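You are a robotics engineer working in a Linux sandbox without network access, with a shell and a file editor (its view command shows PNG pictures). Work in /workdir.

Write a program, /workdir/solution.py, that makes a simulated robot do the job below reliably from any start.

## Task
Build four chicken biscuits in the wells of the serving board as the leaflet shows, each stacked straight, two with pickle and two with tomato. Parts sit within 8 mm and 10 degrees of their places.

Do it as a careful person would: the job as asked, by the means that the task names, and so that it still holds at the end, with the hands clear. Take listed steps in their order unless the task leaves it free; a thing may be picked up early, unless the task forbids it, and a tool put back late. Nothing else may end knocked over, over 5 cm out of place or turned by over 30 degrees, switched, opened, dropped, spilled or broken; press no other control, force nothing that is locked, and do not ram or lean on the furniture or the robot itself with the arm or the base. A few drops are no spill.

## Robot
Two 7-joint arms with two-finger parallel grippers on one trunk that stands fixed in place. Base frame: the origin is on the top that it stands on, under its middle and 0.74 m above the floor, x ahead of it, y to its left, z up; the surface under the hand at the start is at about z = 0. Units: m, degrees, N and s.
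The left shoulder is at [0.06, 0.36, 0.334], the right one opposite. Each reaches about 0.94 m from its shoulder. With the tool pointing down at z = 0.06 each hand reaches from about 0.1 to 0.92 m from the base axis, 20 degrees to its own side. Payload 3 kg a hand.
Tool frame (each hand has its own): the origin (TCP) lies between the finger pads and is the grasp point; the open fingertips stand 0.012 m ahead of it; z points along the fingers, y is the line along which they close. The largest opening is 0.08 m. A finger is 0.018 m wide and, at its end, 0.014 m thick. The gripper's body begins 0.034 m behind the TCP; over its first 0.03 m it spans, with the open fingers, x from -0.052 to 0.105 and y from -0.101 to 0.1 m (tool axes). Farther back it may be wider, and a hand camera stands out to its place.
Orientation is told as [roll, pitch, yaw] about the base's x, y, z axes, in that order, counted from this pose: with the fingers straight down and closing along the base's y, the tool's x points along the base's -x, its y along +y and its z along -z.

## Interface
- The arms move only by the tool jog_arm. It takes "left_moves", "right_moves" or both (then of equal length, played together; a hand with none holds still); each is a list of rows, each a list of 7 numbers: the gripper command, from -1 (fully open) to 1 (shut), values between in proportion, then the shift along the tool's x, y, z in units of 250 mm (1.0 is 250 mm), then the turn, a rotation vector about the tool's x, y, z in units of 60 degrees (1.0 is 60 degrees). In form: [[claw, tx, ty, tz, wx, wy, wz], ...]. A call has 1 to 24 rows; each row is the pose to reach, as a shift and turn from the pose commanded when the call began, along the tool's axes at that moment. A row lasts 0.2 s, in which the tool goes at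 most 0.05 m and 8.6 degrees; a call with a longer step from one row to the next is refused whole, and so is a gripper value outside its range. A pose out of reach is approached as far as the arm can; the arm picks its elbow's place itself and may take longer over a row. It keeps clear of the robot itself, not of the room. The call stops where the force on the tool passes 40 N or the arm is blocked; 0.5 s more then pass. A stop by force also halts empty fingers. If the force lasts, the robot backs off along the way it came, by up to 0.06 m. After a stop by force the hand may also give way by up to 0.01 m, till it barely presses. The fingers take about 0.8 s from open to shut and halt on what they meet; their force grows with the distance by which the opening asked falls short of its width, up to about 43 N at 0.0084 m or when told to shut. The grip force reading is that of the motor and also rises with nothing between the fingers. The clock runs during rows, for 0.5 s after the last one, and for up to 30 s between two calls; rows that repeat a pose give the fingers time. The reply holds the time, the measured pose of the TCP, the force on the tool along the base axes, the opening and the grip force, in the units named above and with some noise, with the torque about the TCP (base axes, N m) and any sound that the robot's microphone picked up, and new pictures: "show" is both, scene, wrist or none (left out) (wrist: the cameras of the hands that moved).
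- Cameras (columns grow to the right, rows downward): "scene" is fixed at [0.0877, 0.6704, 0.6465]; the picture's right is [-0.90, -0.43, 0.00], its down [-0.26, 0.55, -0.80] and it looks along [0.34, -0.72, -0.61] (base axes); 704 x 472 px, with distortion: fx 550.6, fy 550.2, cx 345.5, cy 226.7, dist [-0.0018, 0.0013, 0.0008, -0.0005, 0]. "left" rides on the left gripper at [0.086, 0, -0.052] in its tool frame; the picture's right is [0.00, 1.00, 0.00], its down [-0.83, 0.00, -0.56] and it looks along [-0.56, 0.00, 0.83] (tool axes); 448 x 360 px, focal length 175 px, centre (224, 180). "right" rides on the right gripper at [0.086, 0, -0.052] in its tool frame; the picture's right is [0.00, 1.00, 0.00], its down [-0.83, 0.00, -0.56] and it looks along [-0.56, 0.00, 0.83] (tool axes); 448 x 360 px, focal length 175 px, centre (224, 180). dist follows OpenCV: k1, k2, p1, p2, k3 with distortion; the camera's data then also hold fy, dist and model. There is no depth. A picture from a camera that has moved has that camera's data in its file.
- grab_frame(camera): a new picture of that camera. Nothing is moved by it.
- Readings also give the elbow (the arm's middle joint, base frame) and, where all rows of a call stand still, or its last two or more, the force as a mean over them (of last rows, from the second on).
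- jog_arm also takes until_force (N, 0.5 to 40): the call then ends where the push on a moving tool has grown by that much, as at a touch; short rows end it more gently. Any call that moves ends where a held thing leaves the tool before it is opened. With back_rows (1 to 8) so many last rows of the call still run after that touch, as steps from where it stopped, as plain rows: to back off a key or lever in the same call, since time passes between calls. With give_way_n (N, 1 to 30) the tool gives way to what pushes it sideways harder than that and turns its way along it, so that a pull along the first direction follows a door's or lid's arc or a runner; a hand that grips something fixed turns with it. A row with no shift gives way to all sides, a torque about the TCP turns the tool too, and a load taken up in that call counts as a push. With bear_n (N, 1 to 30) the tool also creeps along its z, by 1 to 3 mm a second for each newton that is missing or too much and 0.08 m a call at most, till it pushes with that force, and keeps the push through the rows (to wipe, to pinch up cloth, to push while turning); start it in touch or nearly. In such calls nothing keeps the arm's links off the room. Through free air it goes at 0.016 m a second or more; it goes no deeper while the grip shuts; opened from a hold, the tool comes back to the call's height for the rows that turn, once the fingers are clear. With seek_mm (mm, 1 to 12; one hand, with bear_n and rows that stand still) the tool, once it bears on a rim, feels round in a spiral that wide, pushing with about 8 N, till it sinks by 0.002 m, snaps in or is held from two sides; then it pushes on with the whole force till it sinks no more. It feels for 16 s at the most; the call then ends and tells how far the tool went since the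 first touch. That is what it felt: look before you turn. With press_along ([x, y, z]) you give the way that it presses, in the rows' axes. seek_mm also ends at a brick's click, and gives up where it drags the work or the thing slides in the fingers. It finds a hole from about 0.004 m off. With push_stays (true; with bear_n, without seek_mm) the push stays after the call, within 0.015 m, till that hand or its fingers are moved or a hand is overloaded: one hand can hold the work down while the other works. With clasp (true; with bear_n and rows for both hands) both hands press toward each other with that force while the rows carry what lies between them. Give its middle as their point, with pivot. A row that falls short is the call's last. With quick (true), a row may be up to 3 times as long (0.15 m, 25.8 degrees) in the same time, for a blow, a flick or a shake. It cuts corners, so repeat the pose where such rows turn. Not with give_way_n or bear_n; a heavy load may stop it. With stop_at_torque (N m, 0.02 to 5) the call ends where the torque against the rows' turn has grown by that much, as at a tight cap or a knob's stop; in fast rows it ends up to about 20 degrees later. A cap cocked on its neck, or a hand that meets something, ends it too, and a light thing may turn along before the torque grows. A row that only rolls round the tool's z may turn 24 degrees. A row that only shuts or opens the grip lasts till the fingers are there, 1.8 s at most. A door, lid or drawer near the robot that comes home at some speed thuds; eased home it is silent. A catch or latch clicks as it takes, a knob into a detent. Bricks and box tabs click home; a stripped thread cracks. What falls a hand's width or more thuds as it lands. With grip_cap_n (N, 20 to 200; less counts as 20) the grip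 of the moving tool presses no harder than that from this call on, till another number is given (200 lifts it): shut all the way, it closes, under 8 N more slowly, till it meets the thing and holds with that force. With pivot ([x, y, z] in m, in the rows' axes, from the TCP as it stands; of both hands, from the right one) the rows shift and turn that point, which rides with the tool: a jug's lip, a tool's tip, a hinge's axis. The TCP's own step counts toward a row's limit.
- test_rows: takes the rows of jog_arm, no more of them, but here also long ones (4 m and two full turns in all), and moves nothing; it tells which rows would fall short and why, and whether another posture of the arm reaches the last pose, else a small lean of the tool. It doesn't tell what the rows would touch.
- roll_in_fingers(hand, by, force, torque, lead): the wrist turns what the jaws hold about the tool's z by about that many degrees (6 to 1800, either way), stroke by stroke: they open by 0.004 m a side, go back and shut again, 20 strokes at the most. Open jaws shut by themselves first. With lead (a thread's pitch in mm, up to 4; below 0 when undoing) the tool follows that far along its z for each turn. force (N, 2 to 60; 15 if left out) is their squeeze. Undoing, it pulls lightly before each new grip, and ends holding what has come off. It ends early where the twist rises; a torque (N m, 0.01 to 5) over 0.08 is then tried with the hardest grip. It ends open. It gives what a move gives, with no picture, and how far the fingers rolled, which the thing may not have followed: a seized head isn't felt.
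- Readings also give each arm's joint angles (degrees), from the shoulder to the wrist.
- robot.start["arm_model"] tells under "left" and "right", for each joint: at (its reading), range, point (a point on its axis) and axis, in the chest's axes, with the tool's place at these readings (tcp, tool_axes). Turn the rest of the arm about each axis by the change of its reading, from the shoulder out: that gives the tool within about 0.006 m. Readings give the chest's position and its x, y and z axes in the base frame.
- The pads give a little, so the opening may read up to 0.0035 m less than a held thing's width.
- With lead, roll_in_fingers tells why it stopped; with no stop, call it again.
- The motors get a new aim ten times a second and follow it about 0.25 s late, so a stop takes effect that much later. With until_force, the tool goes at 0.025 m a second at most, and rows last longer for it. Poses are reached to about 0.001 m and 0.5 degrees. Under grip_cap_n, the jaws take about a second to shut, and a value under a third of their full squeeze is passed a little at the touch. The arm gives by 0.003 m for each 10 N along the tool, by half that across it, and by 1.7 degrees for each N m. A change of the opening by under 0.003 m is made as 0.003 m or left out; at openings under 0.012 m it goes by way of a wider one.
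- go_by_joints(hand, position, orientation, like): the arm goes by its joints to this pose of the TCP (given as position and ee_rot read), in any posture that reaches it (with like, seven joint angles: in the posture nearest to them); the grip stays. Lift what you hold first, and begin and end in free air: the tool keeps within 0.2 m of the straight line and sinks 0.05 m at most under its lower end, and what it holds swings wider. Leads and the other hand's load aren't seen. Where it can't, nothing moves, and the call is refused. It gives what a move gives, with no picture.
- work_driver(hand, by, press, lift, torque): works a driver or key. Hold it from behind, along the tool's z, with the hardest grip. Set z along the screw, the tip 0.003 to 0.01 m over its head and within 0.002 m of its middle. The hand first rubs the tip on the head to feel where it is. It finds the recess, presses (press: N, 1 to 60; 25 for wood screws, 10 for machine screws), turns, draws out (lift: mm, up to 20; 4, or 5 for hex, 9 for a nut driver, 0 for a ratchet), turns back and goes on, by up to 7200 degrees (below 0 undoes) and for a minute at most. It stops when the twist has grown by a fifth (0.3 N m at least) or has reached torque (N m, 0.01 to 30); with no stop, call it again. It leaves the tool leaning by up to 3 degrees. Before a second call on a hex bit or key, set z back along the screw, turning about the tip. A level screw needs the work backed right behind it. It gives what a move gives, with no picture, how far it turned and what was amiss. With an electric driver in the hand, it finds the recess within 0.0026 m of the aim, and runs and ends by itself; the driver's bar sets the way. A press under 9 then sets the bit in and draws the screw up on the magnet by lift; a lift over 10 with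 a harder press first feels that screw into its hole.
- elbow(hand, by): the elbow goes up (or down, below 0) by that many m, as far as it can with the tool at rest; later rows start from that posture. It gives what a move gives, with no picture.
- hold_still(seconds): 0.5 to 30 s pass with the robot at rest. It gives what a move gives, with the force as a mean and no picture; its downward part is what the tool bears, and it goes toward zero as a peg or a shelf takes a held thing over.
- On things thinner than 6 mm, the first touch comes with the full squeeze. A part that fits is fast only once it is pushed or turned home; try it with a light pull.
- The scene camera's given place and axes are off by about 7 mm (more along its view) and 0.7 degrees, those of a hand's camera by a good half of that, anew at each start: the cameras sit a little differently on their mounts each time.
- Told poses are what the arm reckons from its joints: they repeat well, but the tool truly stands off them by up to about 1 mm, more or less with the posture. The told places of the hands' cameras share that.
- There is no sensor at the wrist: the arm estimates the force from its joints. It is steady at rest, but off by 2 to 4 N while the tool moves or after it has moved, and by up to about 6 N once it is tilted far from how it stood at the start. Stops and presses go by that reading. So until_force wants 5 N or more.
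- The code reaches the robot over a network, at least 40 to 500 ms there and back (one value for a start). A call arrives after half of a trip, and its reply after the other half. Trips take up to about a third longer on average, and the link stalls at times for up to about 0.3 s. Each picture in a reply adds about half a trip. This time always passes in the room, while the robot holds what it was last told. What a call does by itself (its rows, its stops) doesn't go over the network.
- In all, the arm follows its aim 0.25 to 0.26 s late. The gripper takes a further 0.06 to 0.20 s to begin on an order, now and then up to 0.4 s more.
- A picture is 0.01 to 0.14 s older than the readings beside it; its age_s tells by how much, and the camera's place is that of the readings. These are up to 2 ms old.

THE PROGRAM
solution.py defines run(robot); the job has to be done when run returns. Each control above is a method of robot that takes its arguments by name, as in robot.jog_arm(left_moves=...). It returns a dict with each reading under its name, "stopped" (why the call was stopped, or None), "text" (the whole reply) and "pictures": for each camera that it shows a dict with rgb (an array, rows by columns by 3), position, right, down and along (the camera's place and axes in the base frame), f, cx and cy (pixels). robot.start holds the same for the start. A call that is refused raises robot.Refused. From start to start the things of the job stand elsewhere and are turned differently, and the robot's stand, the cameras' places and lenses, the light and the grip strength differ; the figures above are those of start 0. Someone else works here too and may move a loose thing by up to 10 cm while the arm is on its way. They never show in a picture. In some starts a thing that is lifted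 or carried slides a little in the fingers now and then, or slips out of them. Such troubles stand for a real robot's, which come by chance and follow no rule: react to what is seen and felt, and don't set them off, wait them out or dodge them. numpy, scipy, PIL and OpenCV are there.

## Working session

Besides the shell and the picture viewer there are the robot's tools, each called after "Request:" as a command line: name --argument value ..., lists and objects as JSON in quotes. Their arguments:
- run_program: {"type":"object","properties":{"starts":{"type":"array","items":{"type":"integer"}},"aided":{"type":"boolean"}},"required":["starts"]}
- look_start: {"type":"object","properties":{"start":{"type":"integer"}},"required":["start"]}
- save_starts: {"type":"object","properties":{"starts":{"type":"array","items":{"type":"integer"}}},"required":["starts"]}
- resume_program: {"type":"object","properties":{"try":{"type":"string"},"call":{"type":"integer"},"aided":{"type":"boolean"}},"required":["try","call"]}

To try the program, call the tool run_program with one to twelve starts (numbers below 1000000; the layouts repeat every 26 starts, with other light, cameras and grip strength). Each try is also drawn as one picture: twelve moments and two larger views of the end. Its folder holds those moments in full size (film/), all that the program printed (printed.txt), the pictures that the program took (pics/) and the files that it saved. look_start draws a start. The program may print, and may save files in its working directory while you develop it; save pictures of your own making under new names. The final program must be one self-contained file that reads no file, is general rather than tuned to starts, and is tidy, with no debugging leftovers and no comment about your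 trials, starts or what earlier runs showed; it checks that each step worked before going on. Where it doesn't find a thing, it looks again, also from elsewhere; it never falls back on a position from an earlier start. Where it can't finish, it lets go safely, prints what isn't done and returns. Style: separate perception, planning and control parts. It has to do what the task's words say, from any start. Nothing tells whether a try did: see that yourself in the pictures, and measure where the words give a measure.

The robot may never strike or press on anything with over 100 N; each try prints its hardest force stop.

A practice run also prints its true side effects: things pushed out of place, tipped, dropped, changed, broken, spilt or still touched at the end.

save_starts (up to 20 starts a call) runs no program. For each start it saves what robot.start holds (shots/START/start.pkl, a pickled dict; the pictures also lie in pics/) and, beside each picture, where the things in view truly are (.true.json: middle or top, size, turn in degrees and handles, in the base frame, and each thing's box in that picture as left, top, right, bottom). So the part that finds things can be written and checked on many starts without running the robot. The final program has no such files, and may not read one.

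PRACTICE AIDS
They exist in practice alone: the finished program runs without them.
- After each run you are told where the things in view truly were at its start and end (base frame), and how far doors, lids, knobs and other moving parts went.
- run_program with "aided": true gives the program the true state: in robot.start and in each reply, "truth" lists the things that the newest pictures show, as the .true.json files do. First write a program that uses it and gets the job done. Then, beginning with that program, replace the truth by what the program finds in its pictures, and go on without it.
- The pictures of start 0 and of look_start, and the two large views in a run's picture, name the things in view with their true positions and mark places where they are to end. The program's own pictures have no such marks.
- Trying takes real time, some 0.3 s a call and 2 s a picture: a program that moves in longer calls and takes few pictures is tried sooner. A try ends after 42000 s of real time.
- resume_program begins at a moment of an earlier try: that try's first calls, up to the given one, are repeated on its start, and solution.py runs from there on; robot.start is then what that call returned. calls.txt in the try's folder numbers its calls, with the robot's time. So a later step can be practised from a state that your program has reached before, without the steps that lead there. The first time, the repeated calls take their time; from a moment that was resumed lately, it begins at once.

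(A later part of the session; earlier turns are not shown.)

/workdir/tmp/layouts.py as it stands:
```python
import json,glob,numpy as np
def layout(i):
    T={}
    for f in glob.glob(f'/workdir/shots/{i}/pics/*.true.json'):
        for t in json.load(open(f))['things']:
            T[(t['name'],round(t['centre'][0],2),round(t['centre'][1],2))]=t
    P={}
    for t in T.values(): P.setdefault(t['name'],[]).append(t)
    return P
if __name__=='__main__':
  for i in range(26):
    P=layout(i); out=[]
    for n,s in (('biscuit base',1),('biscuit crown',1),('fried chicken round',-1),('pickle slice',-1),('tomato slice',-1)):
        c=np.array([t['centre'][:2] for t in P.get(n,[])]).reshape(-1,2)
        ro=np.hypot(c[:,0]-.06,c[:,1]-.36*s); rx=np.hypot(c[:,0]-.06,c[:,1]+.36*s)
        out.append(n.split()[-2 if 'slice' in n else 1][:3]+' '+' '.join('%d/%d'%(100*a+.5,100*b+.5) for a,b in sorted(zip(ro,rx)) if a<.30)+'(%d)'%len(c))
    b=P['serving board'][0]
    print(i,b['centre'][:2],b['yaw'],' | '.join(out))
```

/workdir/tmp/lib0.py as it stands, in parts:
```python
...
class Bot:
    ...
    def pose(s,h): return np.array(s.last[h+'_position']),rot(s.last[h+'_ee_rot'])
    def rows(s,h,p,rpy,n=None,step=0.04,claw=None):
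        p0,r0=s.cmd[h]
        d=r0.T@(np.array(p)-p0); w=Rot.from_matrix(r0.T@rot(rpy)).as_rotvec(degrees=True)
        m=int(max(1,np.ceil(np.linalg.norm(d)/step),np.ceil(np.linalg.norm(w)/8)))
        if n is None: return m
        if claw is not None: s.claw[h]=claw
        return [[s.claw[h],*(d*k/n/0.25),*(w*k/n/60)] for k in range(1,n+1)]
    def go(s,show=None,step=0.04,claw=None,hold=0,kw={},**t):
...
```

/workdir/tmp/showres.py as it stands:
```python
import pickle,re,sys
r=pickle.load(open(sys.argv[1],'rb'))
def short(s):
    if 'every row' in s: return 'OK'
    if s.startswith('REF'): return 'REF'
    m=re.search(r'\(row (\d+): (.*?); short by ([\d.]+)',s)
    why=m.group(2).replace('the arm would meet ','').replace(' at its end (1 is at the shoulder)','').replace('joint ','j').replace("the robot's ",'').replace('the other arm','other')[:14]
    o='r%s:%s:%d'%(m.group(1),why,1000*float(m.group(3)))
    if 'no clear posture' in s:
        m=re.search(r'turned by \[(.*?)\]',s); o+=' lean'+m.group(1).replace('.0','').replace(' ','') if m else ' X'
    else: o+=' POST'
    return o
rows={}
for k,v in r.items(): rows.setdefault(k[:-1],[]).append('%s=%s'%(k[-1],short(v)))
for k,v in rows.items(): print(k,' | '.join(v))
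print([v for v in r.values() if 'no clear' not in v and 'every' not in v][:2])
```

View /workdir/runs/015_start12/film.png

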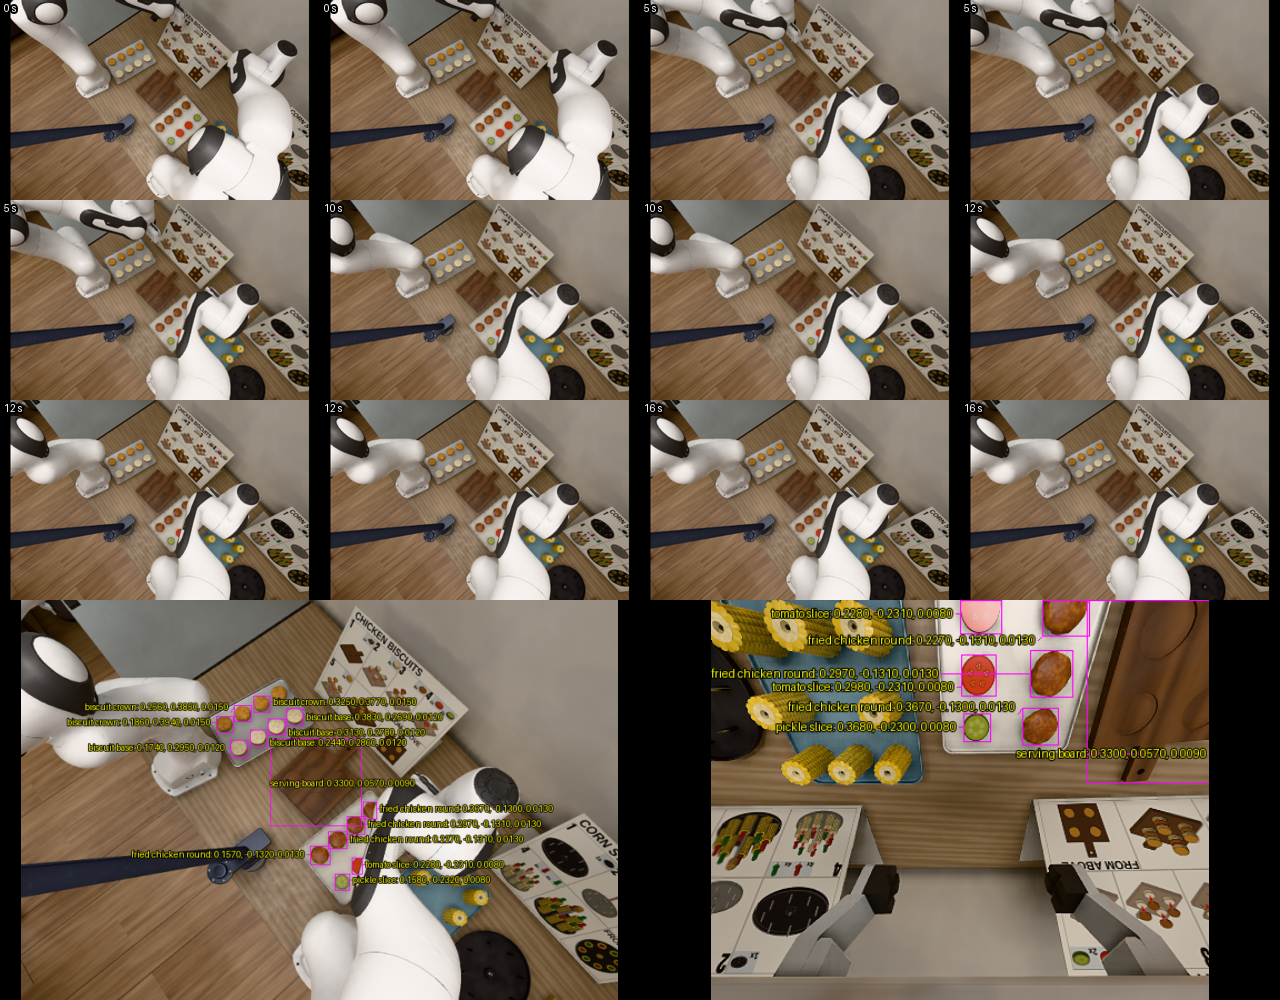

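```bash
cd /workdir; cat > tmp/kin.py <<'EOF'
import numpy as np,pickle
from scipy.spatial.transform import Rotation as Rot
from scipy.optimize import least_squares
R0=np.diag([-1.,1.,-1.])
def rodr(a,t):
    K=np.array([[0,-a[2],a[1]],[a[2],0,-a[0]],[-a[1],a[0],0]]); return np.eye(3)+np.sin(t)*K+(1-np.cos(t))*K@K
class Arm:
    def __init__(s,start,h):
        m=start['arm_model'][h]; C=np.array(start['chest axes']).T; o=np.array(start['chest position'])
        s.at=np.array(m['at']); s.lim=np.array(m['range']); s.pt=np.array(m['point'])@C.T+o
        s.ax=np.array(m['axis'])@C.T; s.ax/=np.linalg.norm(s.ax,axis=1)[:,None]
        s.tcp=C@m['tcp']+o; s.R=C@np.array(m['tool_axes']).T
    def fk(s,q):
        R=np.eye(3); t=np.zeros(3); P=[];A=[]
        for p,a,d in zip(s.pt,s.ax,np.radians(q-s.at)):
            P.append(R@p+t); A.append(R@a)
            r=rodr(a,d); t=t+R@(p-r@p); R=R@r
        return R@s.tcp+t,R@s.R,np.array(P),np.array(A)
    def ik(s,p,R,q0,fix=None):
        q=np.array(q0,float)
        for it in range(60):
            tp,tR,P,A=s.fk(q)
            e=np.r_[p-tp,0.3*Rot.from_matrix(R@tR.T).as_rotvec()]
            if np.linalg.norm(e)<1e-4: return q
            J=np.r_[np.cross(A,tp-P).T,0.3*A.T]
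            if fix is not None: J[:,fix]=0
            d=J.T@np.linalg.solve(J@J.T+1e-4*np.eye(6),e)
            d*=min(1,0.3/np.abs(d).max()); q=np.clip(q+np.degrees(d),s.lim[:,0]+1,s.lim[:,1]-1)
        return None
def tool(yaw,lean=0,dirn=0):
    """lean: hand leans toward azimuth dirn"""
    a=np.radians(dirn); return rodr(np.array([-np.sin(a),np.cos(a),0]),np.radians(lean))@rodr(np.array([0,0,1.]),np.radians(yaw))@R0
EOF
python3 - <<'EOF'
import sys; sys.path.insert(0,'tmp')
from kin import *
np.set_printoptions(precision=2,suppress=True,linewidth=200)
s=pickle.load(open('shots/12/start.pkl','rb')); A=Arm(s,'left')
rng=np.random.default_rng(0)
for r,lean in ((0.13,0),(0.13,12),(0.2,0)):
  print('r',r,'lean',lean)
  p=np.array([0.06+r,0.36,0.022]); R=tool(180,lean,0)
  for q7 in range(-205,119,20):
    sols=[]
    for k in range(25):
        q0=rng.uniform(A.lim[:,0],A.lim[:,1]); q0[6]=q7; q0[3]=160; q0[5]=20
        q=A.ik(p,R,q0,fix=6)
        if q is not None and not any(np.abs(q-x).max()<3 for x in sols): sols.append(q)
    for q in sols:
        P=A.fk(q)[2]; print('  ',q.round(0),'elbow',P[3],'wrist',P[4])
EOF
```

```text
r 0.13 lean 0
   [ -30.   15.   11.  171. -154.    7.  -45.] elbow [0.21 0.43 0.62] wrist [0.25 0.42 0.23]
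   [ 22.  15.  -7. 170. 160.   5.  35.] elbow [0.21 0.31 0.62] wrist [0.26 0.31 0.23]
   [ 40.  15. -16. 173. 149.   8.  55.] elbow [0.2  0.28 0.62] wrist [0.24 0.29 0.23]
r 0.13 lean 12
   [  13.   20.  -34.  171. -116.   -8.  -85.] elbow [0.24 0.37 0.61] wrist [0.24 0.45 0.22]
   [  10.   21.  -27.  167. -132.   -8.  -65.] elbow [0.25 0.37 0.6 ] wrist [0.27 0.44 0.22]
   [   7.   22.  -19.  164. -147.   -9.  -45.] elbow [0.25 0.36 0.6 ] wrist [0.29 0.42 0.21]
   [   4.   22.  -11.  162. -162.   -9.  -25.] elbow [0.26 0.36 0.6 ] wrist [0.31 0.4  0.21]
   [ -5.  22.  15. 162. 155.  -9.  35.] elbow [0.25 0.36 0.6 ] wrist [0.3  0.31 0.21]
   [ -8.  22.  23. 165. 140.  -8.  55.] elbow [0.25 0.35 0.6 ] wrist [0.28 0.29 0.21]
   [-11.  21.  31. 169. 124.  -8.  75.] elbow [0.24 0.35 0.6 ] wrist [0.26 0.27 0.22]
r 0.2 lean 0
   [ -89.   27.   54.  172. -111.   23. -105.] elbow [0.13 0.55 0.59] wrist [0.24 0.45 0.23]
   [  91.  -27. -126.  172. -111.   23. -105.] elbow [0.13 0.55 0.59] wrist [0.24 0.45 0.23]
   [ -44.   16.   20.  168. -120.    6.  -85.] elbow [0.2  0.45 0.62] wrist [0.27 0.45 0.23]
   [ 136.  -16. -160.  168. -120.    6.  -85.] elbow [0.2  0.45 0.62] wrist [0.27 0.45 0.23]
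   [ -20.   17.    1.  164. -134.    0.  -65.] elbow [0.22 0.42 0.61] wrist [0.3  0.44 0.23]
   [  -9.   18.   -4.  160. -148.   -2.  -45.] elbow [0.23 0.39 0.61] wrist [0.32 0.42 0.23]
   [  -4.   18.   -3.  158. -162.   -3.  -25.] elbow [0.24 0.38 0.61] wrist [0.34 0.4  0.23]
   [  6.  18.   4. 159. 155.  -3.  35.] elbow [0.24 0.33 0.61] wrist [0.33 0.31 0.23]
   [ 13.  17.   2. 162. 141.  -1.  55.] elbow [0.23 0.32 0.61] wrist [0.31 0.29 0.23]
   [ 29.  16.  -8. 166. 127.   3.  75.] elbow [0.21 0.29 0.61] wrist [0.28 0.27 0.23]
   [ 66.  19. -37. 170. 115.  12.  95.] elbow [0.17 0.23 0.61] wrist [0.25 0.27 0.23]
   [-114.  -19.  143.  170.  115.   12.   95.] elbow [0.17 0.23 0.61] wrist [0.25 0.27 0.23]
```

```bash
cd /workdir; cat > tmp/body.py <<'EOF'
def rodr(a,t):
    K=np.array([[0,-a[2],a[1]],[a[2],0,-a[0]],[-a[1],a[0],0]]); return np.eye(3)+np.sin(t)*K+(1-np.cos(t))*K@K
def tool(yaw,lean=0,dirn=0):
    a=np.radians(dirn); return rodr(np.array([-np.sin(a),np.cos(a),0]),np.radians(lean))@rodr(np.array([0,0,1.]),np.radians(yaw))@R0
def run(robot):
    b=Bot(robot)
    b.go(left=([0.36,0.33,0.22],[0,0,0]),right=([0.38,-0.3,0.28],[0,0,0]))
    res={}
    def test(h,poses):
        p0,r0=b.pose(h); rows=[]
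        for p,R in poses:
            d=r0.T@(np.array(p)-p0); w=Rot.from_matrix(r0.T@R).as_rotvec(degrees=True)
            rows.append([-0.5,*map(float,d/0.25),*map(float,w/60)])
        try: s=robot.test_rows(**{h+'_moves':rows})['text']
        except robot.Refused as e: s='REF '+str(e)
        return s
    for tag,like in (('p',[6,18,4,159,155,-3,35]),('m',[-9,18,-4,160,-148,-2,-45])):
        b.last=robot.go_by_joints(hand='left',position=[0.27,0.36,0.14],orientation=[0,0,180],like=like)
        print(b.last['text'][:120],b.last['left_position'],b.last['left_ee_rot'],b.last['left_joint angles'],b.last['time_s'])
        robot.grab_frame(camera='scene'); robot.grab_frame(camera='left')
        for dirn in (-30,15):
          u=np.array([np.cos(np.radians(dirn)),np.sin(np.radians(dirn)),0])
          at=lambda r,z: np.array([0.06,0.36,z])+r*u
          for z in (0.022,0.06):
            for lean in (0,8,15,22):
              for dy in (-25,0,25):
                R=tool(180+dirn+dy,lean,dirn)
                res[tag,dirn,z,lean,dy]=test('left',[(at(0.2,z),R),(at(0.08,z),R)])
        for x,y in ((0.2,0.1),(0.35,0.1),(0.2,-0.1),(0.35,-0.1)):
            for yaw in (120,150,179):
                res[tag,'board',x,y,yaw]=test('left',[([x,y,0.12],tool(yaw)),([x,y,0.03],tool(yaw))])
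    pickle.dump(res,open('res.pkl','wb'))
EOF
cat tmp/lib0.py tmp/body.py > solution.py
```

```text
(no output)
```

Request:
run_program --starts '[12]' --aided true

```text
start 12: the program ran to its end; ended at 28 s after 127 calls; force stops 0; side effects: none; picture: runs/016_start12/film.png
truly, at the start (base frame, m): serving board middle [0.33, 0.057, 0.009], turned -85.0 degrees; biscuit base middle [0.174, 0.295, 0.012], turned -97.0 degrees; fried chicken round middle [0.157, -0.132, 0.013], turned -59.0 degrees; pickle slice middle [0.158, -0.232, 0.008], turned -28.0 degrees; biscuit crown middle [0.186, 0.394, 0.015], turned -4.0 degrees; biscuit base middle [0.244, 0.286, 0.012], turned -30.0 degrees; fried chicken round middle [0.227, -0.131, 0.013], turned 8.0 degrees; tomato slice middle [0.228, -0.231, 0.008], turned 39.0 degrees; biscuit crown middle [0.256, 0.385, 0.015], turned 63.0 degrees; biscuit base middle [0.313, 0.278, 0.012], turned 37.0 degrees; fried chicken round middle [0.297, -0.131, 0.013], turned 75.0 degrees; tomato slice middle [0.298, -0.231, 0.008], turned 106.0 degrees; biscuit crown middle [0.325, 0.377, 0.015], turned 130.0 degrees; biscuit base middle [0.383, 0.269, 0.012], turned 104.0 degrees; fried chicken round middle [0.367, -0.13, 0.013], turned 142.0 degrees; pickle slice middle [0.368, -0.23, 0.008], turned 173.0 degrees
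truly, at the end (base frame, m): serving board middle [0.33, 0.057, 0.009], turned -85.0 degrees; biscuit base middle [0.174, 0.295, 0.012], turned -97.0 degrees; fried chicken round middle [0.157, -0.132, 0.013], turned -59.0 degrees; pickle slice middle [0.158, -0.232, 0.008], turned -28.0 degrees; biscuit crown middle [0.186, 0.394, 0.015], turned -4.0 degrees; biscuit base middle [0.244, 0.286, 0.012], turned -30.0 degrees; fried chicken round middle [0.227, -0.131, 0.013], turned 8.0 degrees; tomato slice middle [0.228, -0.231, 0.008], turned 39.0 degrees; biscuit crown middle [0.256, 0.385, 0.015], turned 63.0 degrees; biscuit base middle [0.313, 0.278, 0.012], turned 37.0 degrees; fried chicken round middle [0.297, -0.131, 0.013], turned 75.0 degrees; tomato slice middle [0.298, -0.231, 0.008], turned 106.0 degrees; biscuit crown middle [0.325, 0.377, 0.015], turned 130.0 degrees; biscuit base middle [0.383, 0.269, 0.012], turned 104.0 degrees; fried chicken round middle [0.367, -0.13, 0.013], turned 142.0 degrees; pickle slice middle [0.368, -0.23, 0.008], turned 173.0 degrees
left [0.36 0.33 0.22] [0, 0, 0] -> [0.3597, 0.3302, 0.2198] [0.0, 0.1, 0.0] F [0.5, 1.2, -0.1] w 0.08 0.1 t 2.7 None
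right [ 0.38 -0.3   0.28] [0, 0, 0] -> [0.3803, -0.2998, 0.2802] [0.0, 0.0, 0.0] F [0.2, 0.9, 0.2] w 0.08 0.0 t 2.7 None
time_s: 7.1
left_position: [0.2697, 0.3597, 0.1398]
left_ee_rot: [0.2, 0.0, 179.9]
left_contact_force: [1.5, 0.5, 0.0]
l [0.2697, 0.3597, 0.1398] [0.2, 0.0, 179.9] [70.9, -13.4, -61.6, 160.7, 154.7, -28.1, 32.5] 7.1
time_s: 21.6
left_position: [0.2701, 0.3599, 0.1397]
left_ee_rot: [-0.1, 0.2, -179.8]
left_contact_force: [0.9, 1.4, 0.3 [0.2701, 0.3599, 0.1397] [-0.1, 0.2, -179.8] [-65.0, -11.1, 57.4, 160.2, -159.5, -27.1, -26.2] 21.6
```

```bash
cd /workdir; cut -c1-300 runs/016_start12/printed.txt; python3 tmp/showres.py runs/016_start12/res.pkl | cut -c1-200; ls runs/016_start12/pics
```

```text
left [0.36 0.33 0.22] [0, 0, 0] -> [0.3597, 0.3302, 0.2198] [0.0, 0.1, 0.0] F [0.5, 1.2, -0.1] w 0.08 0.1 t 2.7 None
right [ 0.38 -0.3   0.28] [0, 0, 0] -> [0.3803, -0.2998, 0.2802] [0.0, 0.0, 0.0] F [0.2, 0.9, 0.2] w 0.08 0.0 t 2.7 None
time_s: 7.1
left_position: [0.2697, 0.3597, 0.1398]
left_ee_rot: [0.2, 0.0, 179.9]
left_contact_force: [1.5, 0.5, 0.0]
l [0.2697, 0.3597, 0.1398] [0.2, 0.0, 179.9] [70.9, -13.4, -61.6, 160.7, 154.7, -28.1, 32.5] 7.1
time_s: 21.6
left_position: [0.2701, 0.3599, 0.1397]
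left_ee_rot: [-0.1, 0.2, -179.8]
left_contact_force: [0.9, 1.4, 0.3 [0.2701, 0.3599, 0.1397] [-0.1, 0.2, -179.8] [-65.0, -11.1, 57.4, 160.2, -159.5, -27.1, -26.2] 21.6
('p', -30, 0.022, 0) -25=r1:j1, 4:42 X | 0=r1:j1, 4:41 X | 25=r1:j1, 4:46 X
('p', -30, 0.022, 8) -25=r2:j4, 6:82 X | 0=r2:j4, 6:82 X | 25=r2:j1, 7:111 X
('p', -30, 0.022, 15) -25=r1:j1, 6:5 X | 0=r1:j1, 6:5 X | 25=r1:j1, 6:5 X
('p', -30, 0.022, 22) -25=r1:j1, 6:29 X | 0=r1:j1, 6:31 X | 25=r1:j1, 6:31 X
('p', -30, 0.06, 0) -25=r2:body:104 X | 0=r2:body:104 X | 25=r2:body:104 X
('p', -30, 0.06, 8) -25=r2:body:71 X | 0=r2:body:70 X | 25=r2:body:71 X
('p', -30, 0.06, 15) -25=r2:body:64 X | 0=r2:body:64 X | 25=r2:body:65 X
('p', -30, 0.06, 22) -25=r1:j1, 6:25 X | 0=r1:j1, 6:27 X | 25=r1:j1, 6:30 X
('p', 15, 0.022, 0) -25=r1:j1, 3:20 X | 0=r1:j1, 3:20 X | 25=r1:j1, 3:19 X
('p', 15, 0.022, 8) -25=r2:body:67 X | 0=r2:body:67 X | 25=r2:body:68 X
('p', 15, 0.022, 15) -25=r2:body:60 X | 0=r2:body:59 X | 25=r2:body:61 X
('p', 15, 0.022, 22) -25=r2:body:52 X | 0=r2:body:51 X | 25=r2:body:54 X
('p', 15, 0.06, 0) -25=r2:body:73 X | 0=r2:body:73 X | 25=r2:body:74 X
('p', 15, 0.06, 8) -25=r2:body:66 X | 0=r2:body:65 X | 25=r2:body:68 X
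('p', 15, 0.06, 15) -25=r2:body:60 X | 0=r2:body:59 X | 25=r2:body:61 X
('p', 15, 0.06, 22) -25=r2:body:52 X | 0=r2:body:51 X | 25=r2:body:54 X
('p', 'board', 0.2, 0.1) 120=r1:j1, 6:40 POST | 150=r1:j1, 6:40 POST | 179=r1:j1, 6:40 POST
('p', 'board', 0.35, 0.1) 120=r1:j1, 6:80 POST | 150=r1:j1, 6:81 POST | 179=r1:j1, 6:81 POST
('p', 'board', 0.2, -0.1) 120=r1:j1, 6:240 POST | 150=r1:j1, 6:240 POST | 179=r1:j1, 6:240 POST
('p', 'board', 0.35, -0.1) 120=r1:j1, 6:268 POST | 150=r1:j1, 6:268 POST | 179=r1:j1, 6:268 POST
('m', -30, 0.022, 0) -25=r1:j3:23 X | 0=r1:j3:23 X | 25=r1:j3:25 X
('m', -30, 0.022, 8) -25=r2:body:73 X | 0=r2:body:70 X | 25=r2:body:73 X
('m', -30, 0.022, 15) -25=r2:body:65 X | 0=r2:body:64 X | 25=r2:body:66 X
('m', -30, 0.022, 22) -25=r2:body:58 X | 0=r2:body:58 X | 25=r2:body:59 X
('m', -30, 0.06, 0) -25=r2:body:90 X | 0=r2:body:100 X | 25=r2:body:118 X
('m', -30, 0.06, 8) -25=r2:body:72 X | 0=r2:body:71 X | 25=r2:body:74 X
('m', -30, 0.06, 15) -25=r2:body:65 X | 0=r2:body:64 X | 25=r2:body:66 X
('m', -30, 0.06, 22) -25=r2:body:58 X | 0=r2:body:56 X | 25=r2:body:59 X
('m', 15, 0.022, 0) -25=r1:body:37 X | 0=r1:body:42 X | 25=r1:body:42 X
('m', 15, 0.022, 8) -25=r2:body:106 X | 0=r2:body:106 X | 25=r2:body:106 X
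('m', 15, 0.022, 15) -25=r2:body:60 X | 0=r2:body:59 X | 25=r2:body:61 X
('m', 15, 0.022, 22) -25=r2:body:53 X | 0=r2:body:53 X | 25=r2:body:54 X
('m', 15, 0.06, 0) -25=r2:body:110 X | 0=r2:body:109 X | 25=r2:body:119 X
('m', 15, 0.06, 8) -25=r2:body:66 X | 0=r2:body:66 X | 25=r2:body:77 X
('m', 15, 0.06, 15) -25=r2:body:60 X | 0=r2:body:59 X | 25=r2:body:61 X
('m', 15, 0.06, 22) -25=r1:j1, 6:10 X | 0=r1:j1, 6:10 X | 25=r1:j1, 6:7 X
('m', 'board', 0.2, 0.1) 120=OK | 150=OK | 179=OK
('m', 'board', 0.35, 0.1) 120=r1:j5, 6:24 POST | 150=r1:j5, 6:24 POST | 179=r1:j5, 6:24 POST
('m', 'board', 0.2, -0.1) 120=r1:j5, 6:140 POST | 150=r1:j5, 6:140 POST | 179=r1:j5, 6:140 POST
('m', 'board', 0.35, -0.1) 120=r1:j5, 6:211 POST | 150=r1:j5, 6:211 POST | 179=r1:j5, 6:211 POST
['left hand would fall short: row 1, 2 (row 1: joint 1, 6 at its end (1 is at the shoulder); short by 0.04 m and 9.0 degrees; another posture of the arm reaches the last pose)', 'left hand would fall 
000_left.json
000_left.png
000_right.json
000_right.png
000_scene.json
000_scene.png
004_scene.json
004_scene.png
005_left.json
005_left.png
069_scene.json
069_scene.png
070_left.json
070_left.png
```

```bash
cd /workdir; python3 - <<'EOF'
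import sys; sys.path.insert(0,'tmp')
from kin import *
from layouts import layout
np.set_printoptions(precision=3,suppress=True,linewidth=200)
s=pickle.load(open('shots/12/start.pkl','rb')); A=Arm(s,'left')
for q in ([70.9, -13.4, -61.6, 160.7, 154.7, -28.1, 32.5],[-65.0, -11.1, 57.4, 160.2, -159.5, -27.1, -26.2]):
    p,R,P,_=A.fk(np.array(q)); print(p,R[:,2],R[:,0],P[3],P[4])
names=set()
for i in range(26):
    s=pickle.load(open(f'shots/{i}/start.pkl','rb')); P=layout(i); names|=set(P)
    ex={c:(round(v['f'],1),v.get('dist'),v['rgb'].shape[:2],v['cx'],v['cy']) for c,v in s['pictures'].items() if c!='scene'}
    sl=np.array([t['centre'][:2] for n in P if 'slice' in n for t in P[n]])
    o=[(n[:9],round(float(np.linalg.norm(sl-t['centre'][:2],axis=1).min()),3),t['size']) for n in P for t in P[n] if n not in('serving board','biscuit base','biscuit crown','fried chicken round','pickle slice','tomato slice')]
    print(i,ex['left'] if i<3 or ex['left'][1] else ex['left'][0],ex['right'][0],s['arm_model']['left']['point'][0],sorted(o,key=lambda t:t[1])[:1])
print(names)
EOF
```

```text
[0.27 0.36 0.14] [-0.    -0.003 -1.   ] [ 1.    -0.002 -0.   ] [0.117 0.417 0.651] [0.344 0.313 0.347]
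[0.27 0.36 0.14] [ 0.003  0.003 -1.   ] [1.    0.005 0.004] [0.116 0.315 0.653] [0.348 0.399 0.347]
0 (174.8, None, (360, 448), 224.0, 180.0) 174.8 [0.06, 0.36, 0.0] []
1 (174.8, None, (360, 448), 224.0, 180.0) 174.8 [0.06, 0.36, 0.0] []
2 (174.8, None, (360, 448), 224.0, 180.0) 174.8 [0.06, 0.36, 0.0] []
3 174.8 174.8 [0.06, 0.36, 0.0] []
4 174.8 174.8 [0.06, 0.36, 0.0] []
5 174.8 174.8 [0.06, 0.36, 0.0] []
6 174.8 174.8 [0.06, 0.36, 0.0] [('corn cob', 0.136, [0.045, 0.045, 0.068])]
7 174.8 174.8 [0.06, 0.36, 0.0] []
8 174.8 174.8 [0.06, 0.36, 0.0] []
9 174.8 174.8 [0.06, 0.36, 0.0] []
10 174.8 174.8 [0.06, 0.36, 0.0] []
11 174.8 174.8 [0.06, 0.36, 0.0] []
12 174.8 174.8 [0.06, 0.36, 0.0] []
13 174.8 174.8 [0.06, 0.36, 0.0] []
14 174.8 174.8 [0.06, 0.36, 0.0] [('corn cob', 0.143, [0.045, 0.045, 0.068])]
15 174.8 174.8 [0.06, 0.36, 0.0] []
16 174.8 174.8 [0.06, 0.36, 0.0] []
17 174.8 174.8 [0.06, 0.36, 0.0] []
18 174.8 174.8 [0.06, 0.36, 0.0] []
19 174.8 174.8 [0.06, 0.36, 0.0] []
20 174.8 174.8 [0.06, 0.36, 0.0] []
21 174.8 174.8 [0.06, 0.36, 0.0] []
22 174.8 174.8 [0.06, 0.36, 0.0] []
23 174.8 174.8 [0.06, 0.36, 0.0] []
24 174.8 174.8 [0.06, 0.36, 0.0] []
25 174.8 174.8 [0.06, 0.36, 0.0] []
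{'tomato slice', 'biscuit crown', 'serving board', 'corn cob', 'biscuit base', 'pickle slice', 'fried chicken round'}
```

```bash
cd /workdir; python3 - <<'EOF'
import sys; sys.path.insert(0,'tmp')
from kin import *
np.set_printoptions(precision=2,suppress=True,linewidth=220)
s=pickle.load(open('shots/12/start.pkl','rb')); A=Arm(s,'left')
S=np.array([0.06,0.36,0])
def at(r,d,z): return S+[r*np.cos(np.radians(d)),r*np.sin(np.radians(d)),z]
for q5 in (150,120):
  for r,lean in ((0.14,18),(0.155,0),(0.18,0),(0.22,0),(0.26,0),(0.30,0)):
    out=[];q=np.array([0,20,0,160,q5,-5,40.])
    for z in (0.02,0.05,0.08,0.11):
        q1=A.ik(at(r,0,z),tool(180,lean,0),q,fix=4)
        out.append('None' if q1 is None else ' '.join('%4d'%x for x in q1))
        if q1 is not None: q=q1
    print(q5,r,lean,' |'.join(out))
EOF
```

```text
150 0.14 18  -14   28   23  157  150  -16   37 | -27   23   35  159  150  -22   37 | -45   20   53  161  150  -28   38 |None
150 0.155 0   25   16   -7  167  150    4   47 |   3    7   12  169  150   -3   45 | -81    5   95  170  150  -11   43 |-117   12  131  171  150  -19   43
150 0.18 0   15   17   -1  163  150    0   44 |  -4   10   17  165  150   -6   42 | -58    6   70  166  150  -13   41 |-103   11  115  166  150  -20   40
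150 0.22 0    3   19    6  156  150   -4   40 | -11   14   21  157  150  -10   39 | -40   10   50  158  150  -16   38 | -77   11   87  159  150  -22   37
150 0.26 0   -3   22   12  149  150   -9   37 | -15   18   23  150  150  -14   36 | -33   14   41  151  150  -19   36 | -57   13   65  152  150  -25   35
150 0.3 0   -8   26   16  141  150  -14   34 | -17   22   24  143  150  -18   34 | -29   19   37  143  150  -23   33 | -45   17   53  144  150  -28   33
120 0.14 18  -33   32   46  163  120  -22   72 |None |None |None
120 0.155 0 None |None |None |None
120 0.18 0   73   20  -41  172  120   15   93 |   5    6   19  172  120   -2   84 | -75   14   96  172  120  -17   79 |None
120 0.22 0   24   17   -3  163  120    1   80 | -25   13   42  164  120  -10   76 | -63   19   79  165  120  -21   73 |None
120 0.26 0   -5   21   20  155  120   -8   73 | -34   20   48  156  120  -17   70 | -57   24   71  157  120  -26   69 |None
120 0.3 0  -20   27   33  147  120  -16   67 | -38   27   50  148  120  -24   66 | -53   30   66  149  120  -31   65 |None
```

```bash
cd /workdir; python3 - <<'EOF'
import sys; sys.path.insert(0,'tmp')
from kin import *
np.set_printoptions(precision=3,suppress=True,linewidth=220)
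s=pickle.load(open('shots/12/start.pkl','rb')); A=Arm(s,'left'); B=Arm(s,'right')
S=np.array([0.06,0.36,0])
def at(r,d,z): return S+[r*np.cos(np.radians(d)),r*np.sin(np.radians(d)),z]
for q5,yaw,zf in ((-155,180,0.10),(-155,180,0.12),(155,180,0.10)):
    qf=A.ik(at(0.28,-20,zf),tool(yaw-20),[30,18,-30*np.sign(-q5),150,q5,-20,np.sign(q5)*35.],fix=4)
    qn=A.ik(at(0.35,-25,0.13),tool(-25),[25,-20,0,160,0,35,0.],fix=2)
    print(qf.round(),qn.round(),B.fk(qf)[0],B.fk(qf)[1][:,0],A.fk(qf)[1][:,0])
    for t in np.linspace(0,1,7):
        p,R,P,_=A.fk(qf+(qn-qf)*t); print('   ',p,'tilt %.0f'%np.degrees(np.arccos(-R[2,2])),'yaw %.0f'%np.degrees(np.arctan2(-R[1,0],-R[0,0])),'cam z %.3f'%(p+R@[0.105,0,-0.034])[2],'wrist',P[4])
EOF
```

```text
[  58.   14.  -45.  147. -155.  -24.  -29.] [ 25.  -8.   0. 165.  -0.  23.   0.] [ 0.323 -0.264  0.1  ] [ 0.94   0.342 -0.   ] [ 0.94  -0.342  0.   ]
    [0.323 0.264 0.1  ] tilt nan yaw 160 cam z 0.134 wrist [0.41  0.278 0.307]
    [0.347 0.192 0.101] tilt 12 yaw -171 cam z 0.147 wrist [0.392 0.271 0.307]
    [0.383 0.153 0.115] tilt 19 yaw -141 cam z 0.158 wrist [0.373 0.265 0.31 ]
    [0.413 0.149 0.129] tilt 21 yaw -111 cam z 0.163 wrist [0.355 0.259 0.316]
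    [0.425 0.167 0.136] tilt 18 yaw -82 cam z 0.162 wrist [0.336 0.254 0.323]
    [0.412 0.194 0.135] tilt 10 yaw -53 cam z 0.160 wrist [0.317 0.251 0.331]
    [0.377 0.212 0.13 ] tilt nan yaw -25 cam z 0.164 wrist [0.297 0.249 0.337]
[  72.   13.  -59.  148. -155.  -28.  -29.] [ 25.  -8.   0. 165.  -0.  23.   0.] [ 0.323 -0.264  0.12 ] [ 0.94   0.342 -0.   ] [ 0.94  -0.342  0.   ]
    [0.323 0.264 0.12 ] tilt nan yaw 160 cam z 0.154 wrist [0.41  0.278 0.327]
    [0.346 0.189 0.114] tilt 13 yaw -172 cam z 0.159 wrist [0.392 0.272 0.318]
    [0.382 0.149 0.124] tilt 20 yaw -141 cam z 0.166 wrist [0.373 0.266 0.316]
    [0.414 0.144 0.136] tilt 22 yaw -112 cam z 0.167 wrist [0.354 0.26  0.319]
    [0.426 0.164 0.14 ] tilt 18 yaw -82 cam z 0.163 wrist [0.336 0.255 0.325]
    [0.413 0.191 0.137] tilt 11 yaw -53 cam z 0.161 wrist [0.316 0.251 0.331]
    [0.377 0.212 0.13 ] tilt nan yaw -25 cam z 0.164 wrist [0.297 0.249 0.337]
[-18.  14.  45. 148. 155. -24.  29.] [ 25.  -8.   0. 165.  -0.  23.   0.] [ 0.323 -0.264  0.1  ] [ 0.94   0.342 -0.   ] [ 0.94  -0.342 -0.   ]
    [0.323 0.264 0.1  ] tilt nan yaw 160 cam z 0.134 wrist [0.381 0.198 0.307]
    [0.386 0.295 0.101] tilt 12 yaw 130 cam z 0.147 wrist [0.367 0.206 0.307]
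    [0.437 0.289 0.115] tilt 19 yaw 98 cam z 0.158 wrist [0.353 0.214 0.31 ]
    [0.459 0.26  0.129] tilt 21 yaw 66 cam z 0.163 wrist [0.34  0.223 0.316]
    [0.45  0.227 0.136] tilt 18 yaw 35 cam z 0.162 wrist [0.326 0.232 0.323]
    [0.418 0.208 0.135] tilt 10 yaw 4 cam z 0.160 wrist [0.312 0.241 0.331]
    [0.377 0.212 0.13 ] tilt nan yaw -25 cam z 0.164 wrist [0.297 0.249 0.337]<stdin>:12: RuntimeWarning: invalid value encountered in arccos
```

```bash
cd /workdir; cat > tmp/body.py <<'EOF'
def rodr(a,t):
    K=np.array([[0,-a[2],a[1]],[a[2],0,-a[0]],[-a[1],a[0],0]]); return np.eye(3)+np.sin(t)*K+(1-np.cos(t))*K@K
def tool(yaw,lean=0,dirn=0):
    a=np.radians(dirn); return rodr(np.array([-np.sin(a),np.cos(a),0]),np.radians(lean))@rodr(np.array([0,0,1.]),np.radians(yaw))@R0
def rpy(R): return [float(x) for x in Rot.from_matrix(R@R0).as_euler('xyz',degrees=True)]
def run(robot):
    import builtins
    f=open('out.txt','w'); global print
    print=lambda *a: None
    say=lambda *a: (builtins.print(*a,file=f),f.flush())
    b=Bot(robot)
    b.go(left=([0.36,0.42,0.28],[0,0,0]),right=([0.36,-0.42,0.28],[0,0,0]))
    res={}
    def test(h,poses):
        p0,r0=b.pose(h); rows=[]
        for p,R in poses:
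            d=r0.T@(np.array(p)-p0); w=Rot.from_matrix(r0.T@R).as_rotvec(degrees=True)
            rows.append([-0.5,*map(float,d/0.25),*map(float,w/60)])
        try: s=robot.test_rows(**{h+'_moves':rows})['text']
        except robot.Refused as e: s='REF '+str(e)
        return s
    for h,sg in (('left',1),('right',-1)):
        at=lambda r,d,z: np.array([0.06+r*np.cos(np.radians(d)),sg*(0.36+r*np.sin(np.radians(d))),z])
        T=lambda d,lean=0,dy=0: tool(sg*(180+d+dy),lean,sg*d)
        def rep(tag,p):
            L=b.last; say(h,tag,'err %.1f'%(1000*np.linalg.norm(np.array(L[h+'_position'])-p)),np.round(L[h+'_joint angles']).astype(int),'t',L['time_s'],L['stopped'],[k for k in L if 'reach' in k])
        def jog(tag,p,R): b.go(**{h:(p,rpy(R))}); rep(tag,p)
        def joints(tag,p,R,like):
            try: b.last=robot.go_by_joints(hand=h,position=[float(x) for x in p],orientation=rpy(R),like=like)
            except robot.Refused as e: say(tag,e); return
            b.cmd[h]=b.pose(h); rep(tag,p)
        jog('GN',at(0.35,-25,0.13),tool(-25*sg))
        for q5,like in ((-155,[58,14,-45,147,-155,-24,-29]),(155,[-18,14,45,148,155,-24,29])):
            joints('GF%d'%q5,at(0.28,-20,0.10),T(-20),like)
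            jog('low',at(0.28,-20,0.06),T(-20))
            for d in (-65,-35,0,18):
                for r,lean in ((0.145,18),(0.16,0),(0.2,0),(0.25,0),(0.30,0)):
                    res[h,q5,d,r]=test(h,[(at(0.26,d,0.055),T(d)),(at(r,d,0.055),T(d,lean)),(at(r,d,0.02),T(d,lean)),(at(r,d,0.055),T(d,lean)),(at(0.26,d,0.055),T(d)),(at(0.28,-20,0.06),T(-20)),(at(0.28,-20,0.10),T(-20))])
            if h=='left':
              for r,d,lean in ((0.2,0,0),(0.16,15,0),(0.145,15,18),(0.16,-30,0)):
                jog('in %s %s'%(r,d),at(r,d,0.055),T(d,lean)); robot.grab_frame(camera=h)
                jog('out',at(0.28,-20,0.06),T(-20))
            jog('up',at(0.28,-20,0.10),T(-20))
            joints('GN',at(0.35,-25,0.13),tool(-25*sg),[25,-8,0,165,0,23,0])
        for x,y in ((0.13,0.11),(0.13,0.0),(0.18,0.10),(0.18,-0.10),(0.40,-0.1),(0.40,0.1)):
            for yaw in (0,-45,-90,45):
                res[h,'board',x,y,yaw]=test(h,[([0.35,sg*0.1,0.13],tool(sg*yaw)),([x,sg*y,0.12],tool(sg*yaw)),([x,sg*y,0.03],tool(sg*yaw))])
        jog('park',np.array([0.36,sg*0.42,0.28]),tool(0))
    pickle.dump(res,open('res.pkl','wb'))
EOF
cat tmp/lib0.py tmp/body.py > solution.py
```

```text
(no output)
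```

Request:
run_program --starts '[12]' --aided true

```text
start 12: the program ran to its end; ended at 96 s after 173 calls; force stops 0; side effects: none; picture: runs/017_start12/film.png
truly, at the start (base frame, m): serving board middle [0.33, 0.057, 0.009], turned -85.0 degrees; biscuit base middle [0.174, 0.295, 0.012], turned -97.0 degrees; fried chicken round middle [0.157, -0.132, 0.013], turned -59.0 degrees; pickle slice middle [0.158, -0.232, 0.008], turned -28.0 degrees; biscuit crown middle [0.186, 0.394, 0.015], turned -4.0 degrees; biscuit base middle [0.244, 0.286, 0.012], turned -30.0 degrees; fried chicken round middle [0.227, -0.131, 0.013], turned 8.0 degrees; tomato slice middle [0.228, -0.231, 0.008], turned 39.0 degrees; biscuit crown middle [0.256, 0.385, 0.015], turned 63.0 degrees; biscuit base middle [0.313, 0.278, 0.012], turned 37.0 degrees; fried chicken round middle [0.297, -0.131, 0.013], turned 75.0 degrees; tomato slice middle [0.298, -0.231, 0.008], turned 106.0 degrees; biscuit crown middle [0.325, 0.377, 0.015], turned 130.0 degrees; biscuit base middle [0.383, 0.269, 0.012], turned 104.0 degrees; fried chicken round middle [0.367, -0.13, 0.013], turned 142.0 degrees; pickle slice middle [0.368, -0.23, 0.008], turned 173.0 degrees
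truly, at the end (base frame, m): serving board middle [0.33, 0.057, 0.009], turned -85.0 degrees; biscuit base middle [0.174, 0.295, 0.012], turned -97.0 degrees; fried chicken round middle [0.157, -0.132, 0.013], turned -59.0 degrees; pickle slice middle [0.158, -0.232, 0.008], turned -28.0 degrees; biscuit crown middle [0.186, 0.394, 0.015], turned -4.0 degrees; biscuit base middle [0.244, 0.286, 0.012], turned -30.0 degrees; fried chicken round middle [0.227, -0.131, 0.013], turned 8.0 degrees; tomato slice middle [0.228, -0.231, 0.008], turned 39.0 degrees; biscuit crown middle [0.256, 0.385, 0.015], turned 63.0 degrees; biscuit base middle [0.313, 0.278, 0.012], turned 37.0 degrees; fried chicken round middle [0.297, -0.131, 0.013], turned 75.0 degrees; tomato slice middle [0.298, -0.231, 0.008], turned 106.0 degrees; biscuit crown middle [0.325, 0.377, 0.015], turned 130.0 degrees; biscuit base middle [0.383, 0.269, 0.012], turned 104.0 degrees; fried chicken round middle [0.367, -0.13, 0.013], turned 142.0 degrees; pickle slice middle [0.368, -0.23, 0.008], turned 173.0 degrees
```

```bash
cd /workdir; d=$(ls -d runs/*_start12 | tail -1); echo $d; cut -c1-200 $d/out.txt; python3 tmp/showres.py $d/res.pkl | cut -c1-200; ls $d/pics | grep png | paste -sd' '
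```

```text
runs/017_start12
left GN err 0.5 [ 18  -8   8 165   2  23  -1] t 4.2 None []
left GF-155 err 0.7 [  58   14  -46  148 -154  -24  -30] t 8.6 None []
left low err 0.8 [  46   20  -35  148 -144  -19  -43] t 9.6 None []
left in 0.2 0 err 1.3 [  20   11  -34  164 -140   -9  -53] t 12.9 None []
left out err 1.2 [  46   20  -36  148 -143  -19  -43] t 14.5 None []
left in 0.16 15 err 1.4 [  -8    6  -27  171 -139   -4  -60] t 16.7 None []
left out err 0.4 [  51   21  -42  150 -137  -20  -50] t 19.2 None []
left in 0.145 15 err 1.1 [  26   27  -52  161 -137  -26  -54] t 20.8 None []
left out err 0.4 [  51   21  -41  149 -137  -20  -50] t 22.5 None []
left in 0.16 -30 err 1.2 [  38    7  -28  171 -139   -5  -60] t 24.6 None []
left out err 1.2 [  53   22  -44  150 -134  -21  -53] t 26.2 None []
left up err 0.6 [  68   17  -57  149 -146  -26  -40] t 27.0 None []
left GN err 0.5 [ 27  -8  -2 165  -2  23   1] t 31.1 None []
left GF155 err 0.9 [-18  14  45 148 156 -24  29] t 35.6 None []
left low err 0.6 [ -6  20  34 148 145 -19  41] t 36.5 None []
left in 0.2 0 err 2.2 [-15  12  27 162 147 -10  44] t 40.5 None []
left out err 1.3 [ -6  20  35 148 144 -19  42] t 42.6 None []
left in 0.16 15 err 2.1 [-22   7  23 169 148  -6  47] t 44.9 None []
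left out err 2.0 [ -6  20  35 148 142 -20  44] t 46.6 None []
left in 0.145 15 err 1.3 [-43  23  36 158 152 -24  36] t 48.4 None []
left out err 1.7 [-10  20  40 149 139 -19  47] t 50.9 None []
left in 0.16 -30 err 2.4 [ 24   6  26 172 137  -4  63] t 52.5 None []
left out err 1.0 [-10  20  40 150 137 -20  50] t 54.8 None []
left up err 0.7 [-25  16  54 148 148 -25  37] t 55.7 None []
left GN err 0.4 [ 23  -8   2 165   1  23  -1] t 59.9 None []
left park err 1.6 [  0 -43 -12 164 -10  58  -4] t 64.3 None []
right GN err 0.4 [ 17  -8   8 165   3  23  -2] t 66.3 None []
right GF-155 err 0.4 [  59   14  -46  148 -154  -24  -30] t 70.7 None []
right low err 0.9 [  46   20  -36  148 -143  -19  -43] t 71.7 None []
right up err 0.4 [  60   15  -47  148 -154  -24  -30] t 74.7 None []
right GN err 0.3 [ 26  -8  -1 165  -1  23   0] t 79.1 None []
right GF155 err 0.6 [-17  14  43 147 156 -24  27] t 83.5 None []
right low err 0.5 [ -4  20  33 148 146 -19  40] t 84.6 None []
right up err 0.8 [-17  14  44 148 156 -24  29] t 87.5 None []
right GN err 0.5 [ 22  -8   3 165   1  23  -1] t 91.9 None []
right park err 1.7 [  0 -43 -12 165  -9  58  -4] t 96.2 None []
('left', -155, -65) 0.145=OK | 0.16=OK | 0.2=OK | 0.25=OK | 0.3=OK
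('left', -155, -35) 0.145=OK | 0.16=OK | 0.2=OK | 0.25=OK | 0.3=OK
('left', -155, 0) 0.145=OK | 0.16=OK | 0.2=OK | 0.25=OK | 0.3=OK
('left', -155, 18) 0.145=OK | 0.16=OK | 0.2=OK | 0.25=OK | 0.3=OK
('left', 155, -65) 0.145=OK | 0.16=OK | 0.2=OK | 0.25=OK | 0.3=OK
('left', 155, -35) 0.145=OK | 0.16=OK | 0.2=OK | 0.25=OK | 0.3=OK
('left', 155, 0) 0.145=OK | 0.16=OK | 0.2=OK | 0.25=OK | 0.3=OK
('left', 155, 18) 0.145=OK | 0.16=OK | 0.2=OK | 0.25=OK | 0.3=OK
('left', 'board', 0.13, 0.11) 0=OK | -45=OK | -90=OK | 45=OK
('left', 'board', 0.13, 0.0) 0=r3:body:11 lean-11,11,0 | -45=OK | -90=r3:body:24 lean0,15,0 | 45=r3:j7:76 POST
('left', 'board', 0.18, 0.1) 0=OK | -45=OK | -90=OK | 45=OK
('left', 'board', 0.18, -0.1) 0=OK | -45=OK | -90=OK | 45=OK
('left', 'board', 0.4, -0.1) 0=OK | -45=OK | -90=OK | 45=OK
('left', 'board', 0.4, 0.1) 0=OK | -45=OK | -90=OK | 45=OK
('right', -155, -65) 0.145=OK | 0.16=OK | 0.2=OK | 0.25=OK | 0.3=OK
('right', -155, -35) 0.145=OK | 0.16=OK | 0.2=OK | 0.25=OK | 0.3=OK
('right', -155, 0) 0.145=OK | 0.16=OK | 0.2=OK | 0.25=OK | 0.3=OK
('right', -155, 18) 0.145=OK | 0.16=OK | 0.2=OK | 0.25=OK | 0.3=OK
('right', 155, -65) 0.145=OK | 0.16=OK | 0.2=OK | 0.25=OK | 0.3=OK
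('right', 155, -35) 0.145=OK | 0.16=OK | 0.2=OK | 0.25=OK | 0.3=OK
('right', 155, 0) 0.145=OK | 0.16=OK | 0.2=OK | 0.25=OK | 0.3=OK
('right', 155, 18) 0.145=OK | 0.16=OK | 0.2=OK | 0.25=OK | 0.3=OK
('right', 'board', 0.13, 0.11) 0=OK | -45=OK | -90=OK | 45=OK
('right', 'board', 0.13, 0.0) 0=r3:body:11 lean-11,11,0 | -45=OK | -90=r3:body:24 lean-11,11,0 | 45=r3:j7:76 POST
('right', 'board', 0.18, 0.1) 0=OK | -45=OK | -90=OK | 45=OK
('right', 'board', 0.18, -0.1) 0=OK | -45=OK | -90=OK | 45=OK
('right', 'board', 0.4, -0.1) 0=OK | -45=OK | -90=OK | 45=OK
('right', 'board', 0.4, 0.1) 0=OK | -45=OK | -90=OK | 45=OK
['left hand would fall short: row 3 (row 3: joint 7 at its end (1 is at the shoulder); short by 0.076 m and 0.0 degrees; another posture of the arm reaches the last pose)', 'right hand would fall shor
000_left.png 000_right.png 000_scene.png 027_left.png 031_left.png 035_left.png 038_left.png 067_left.png 071_left.png 075_left.png 078_left.png
```

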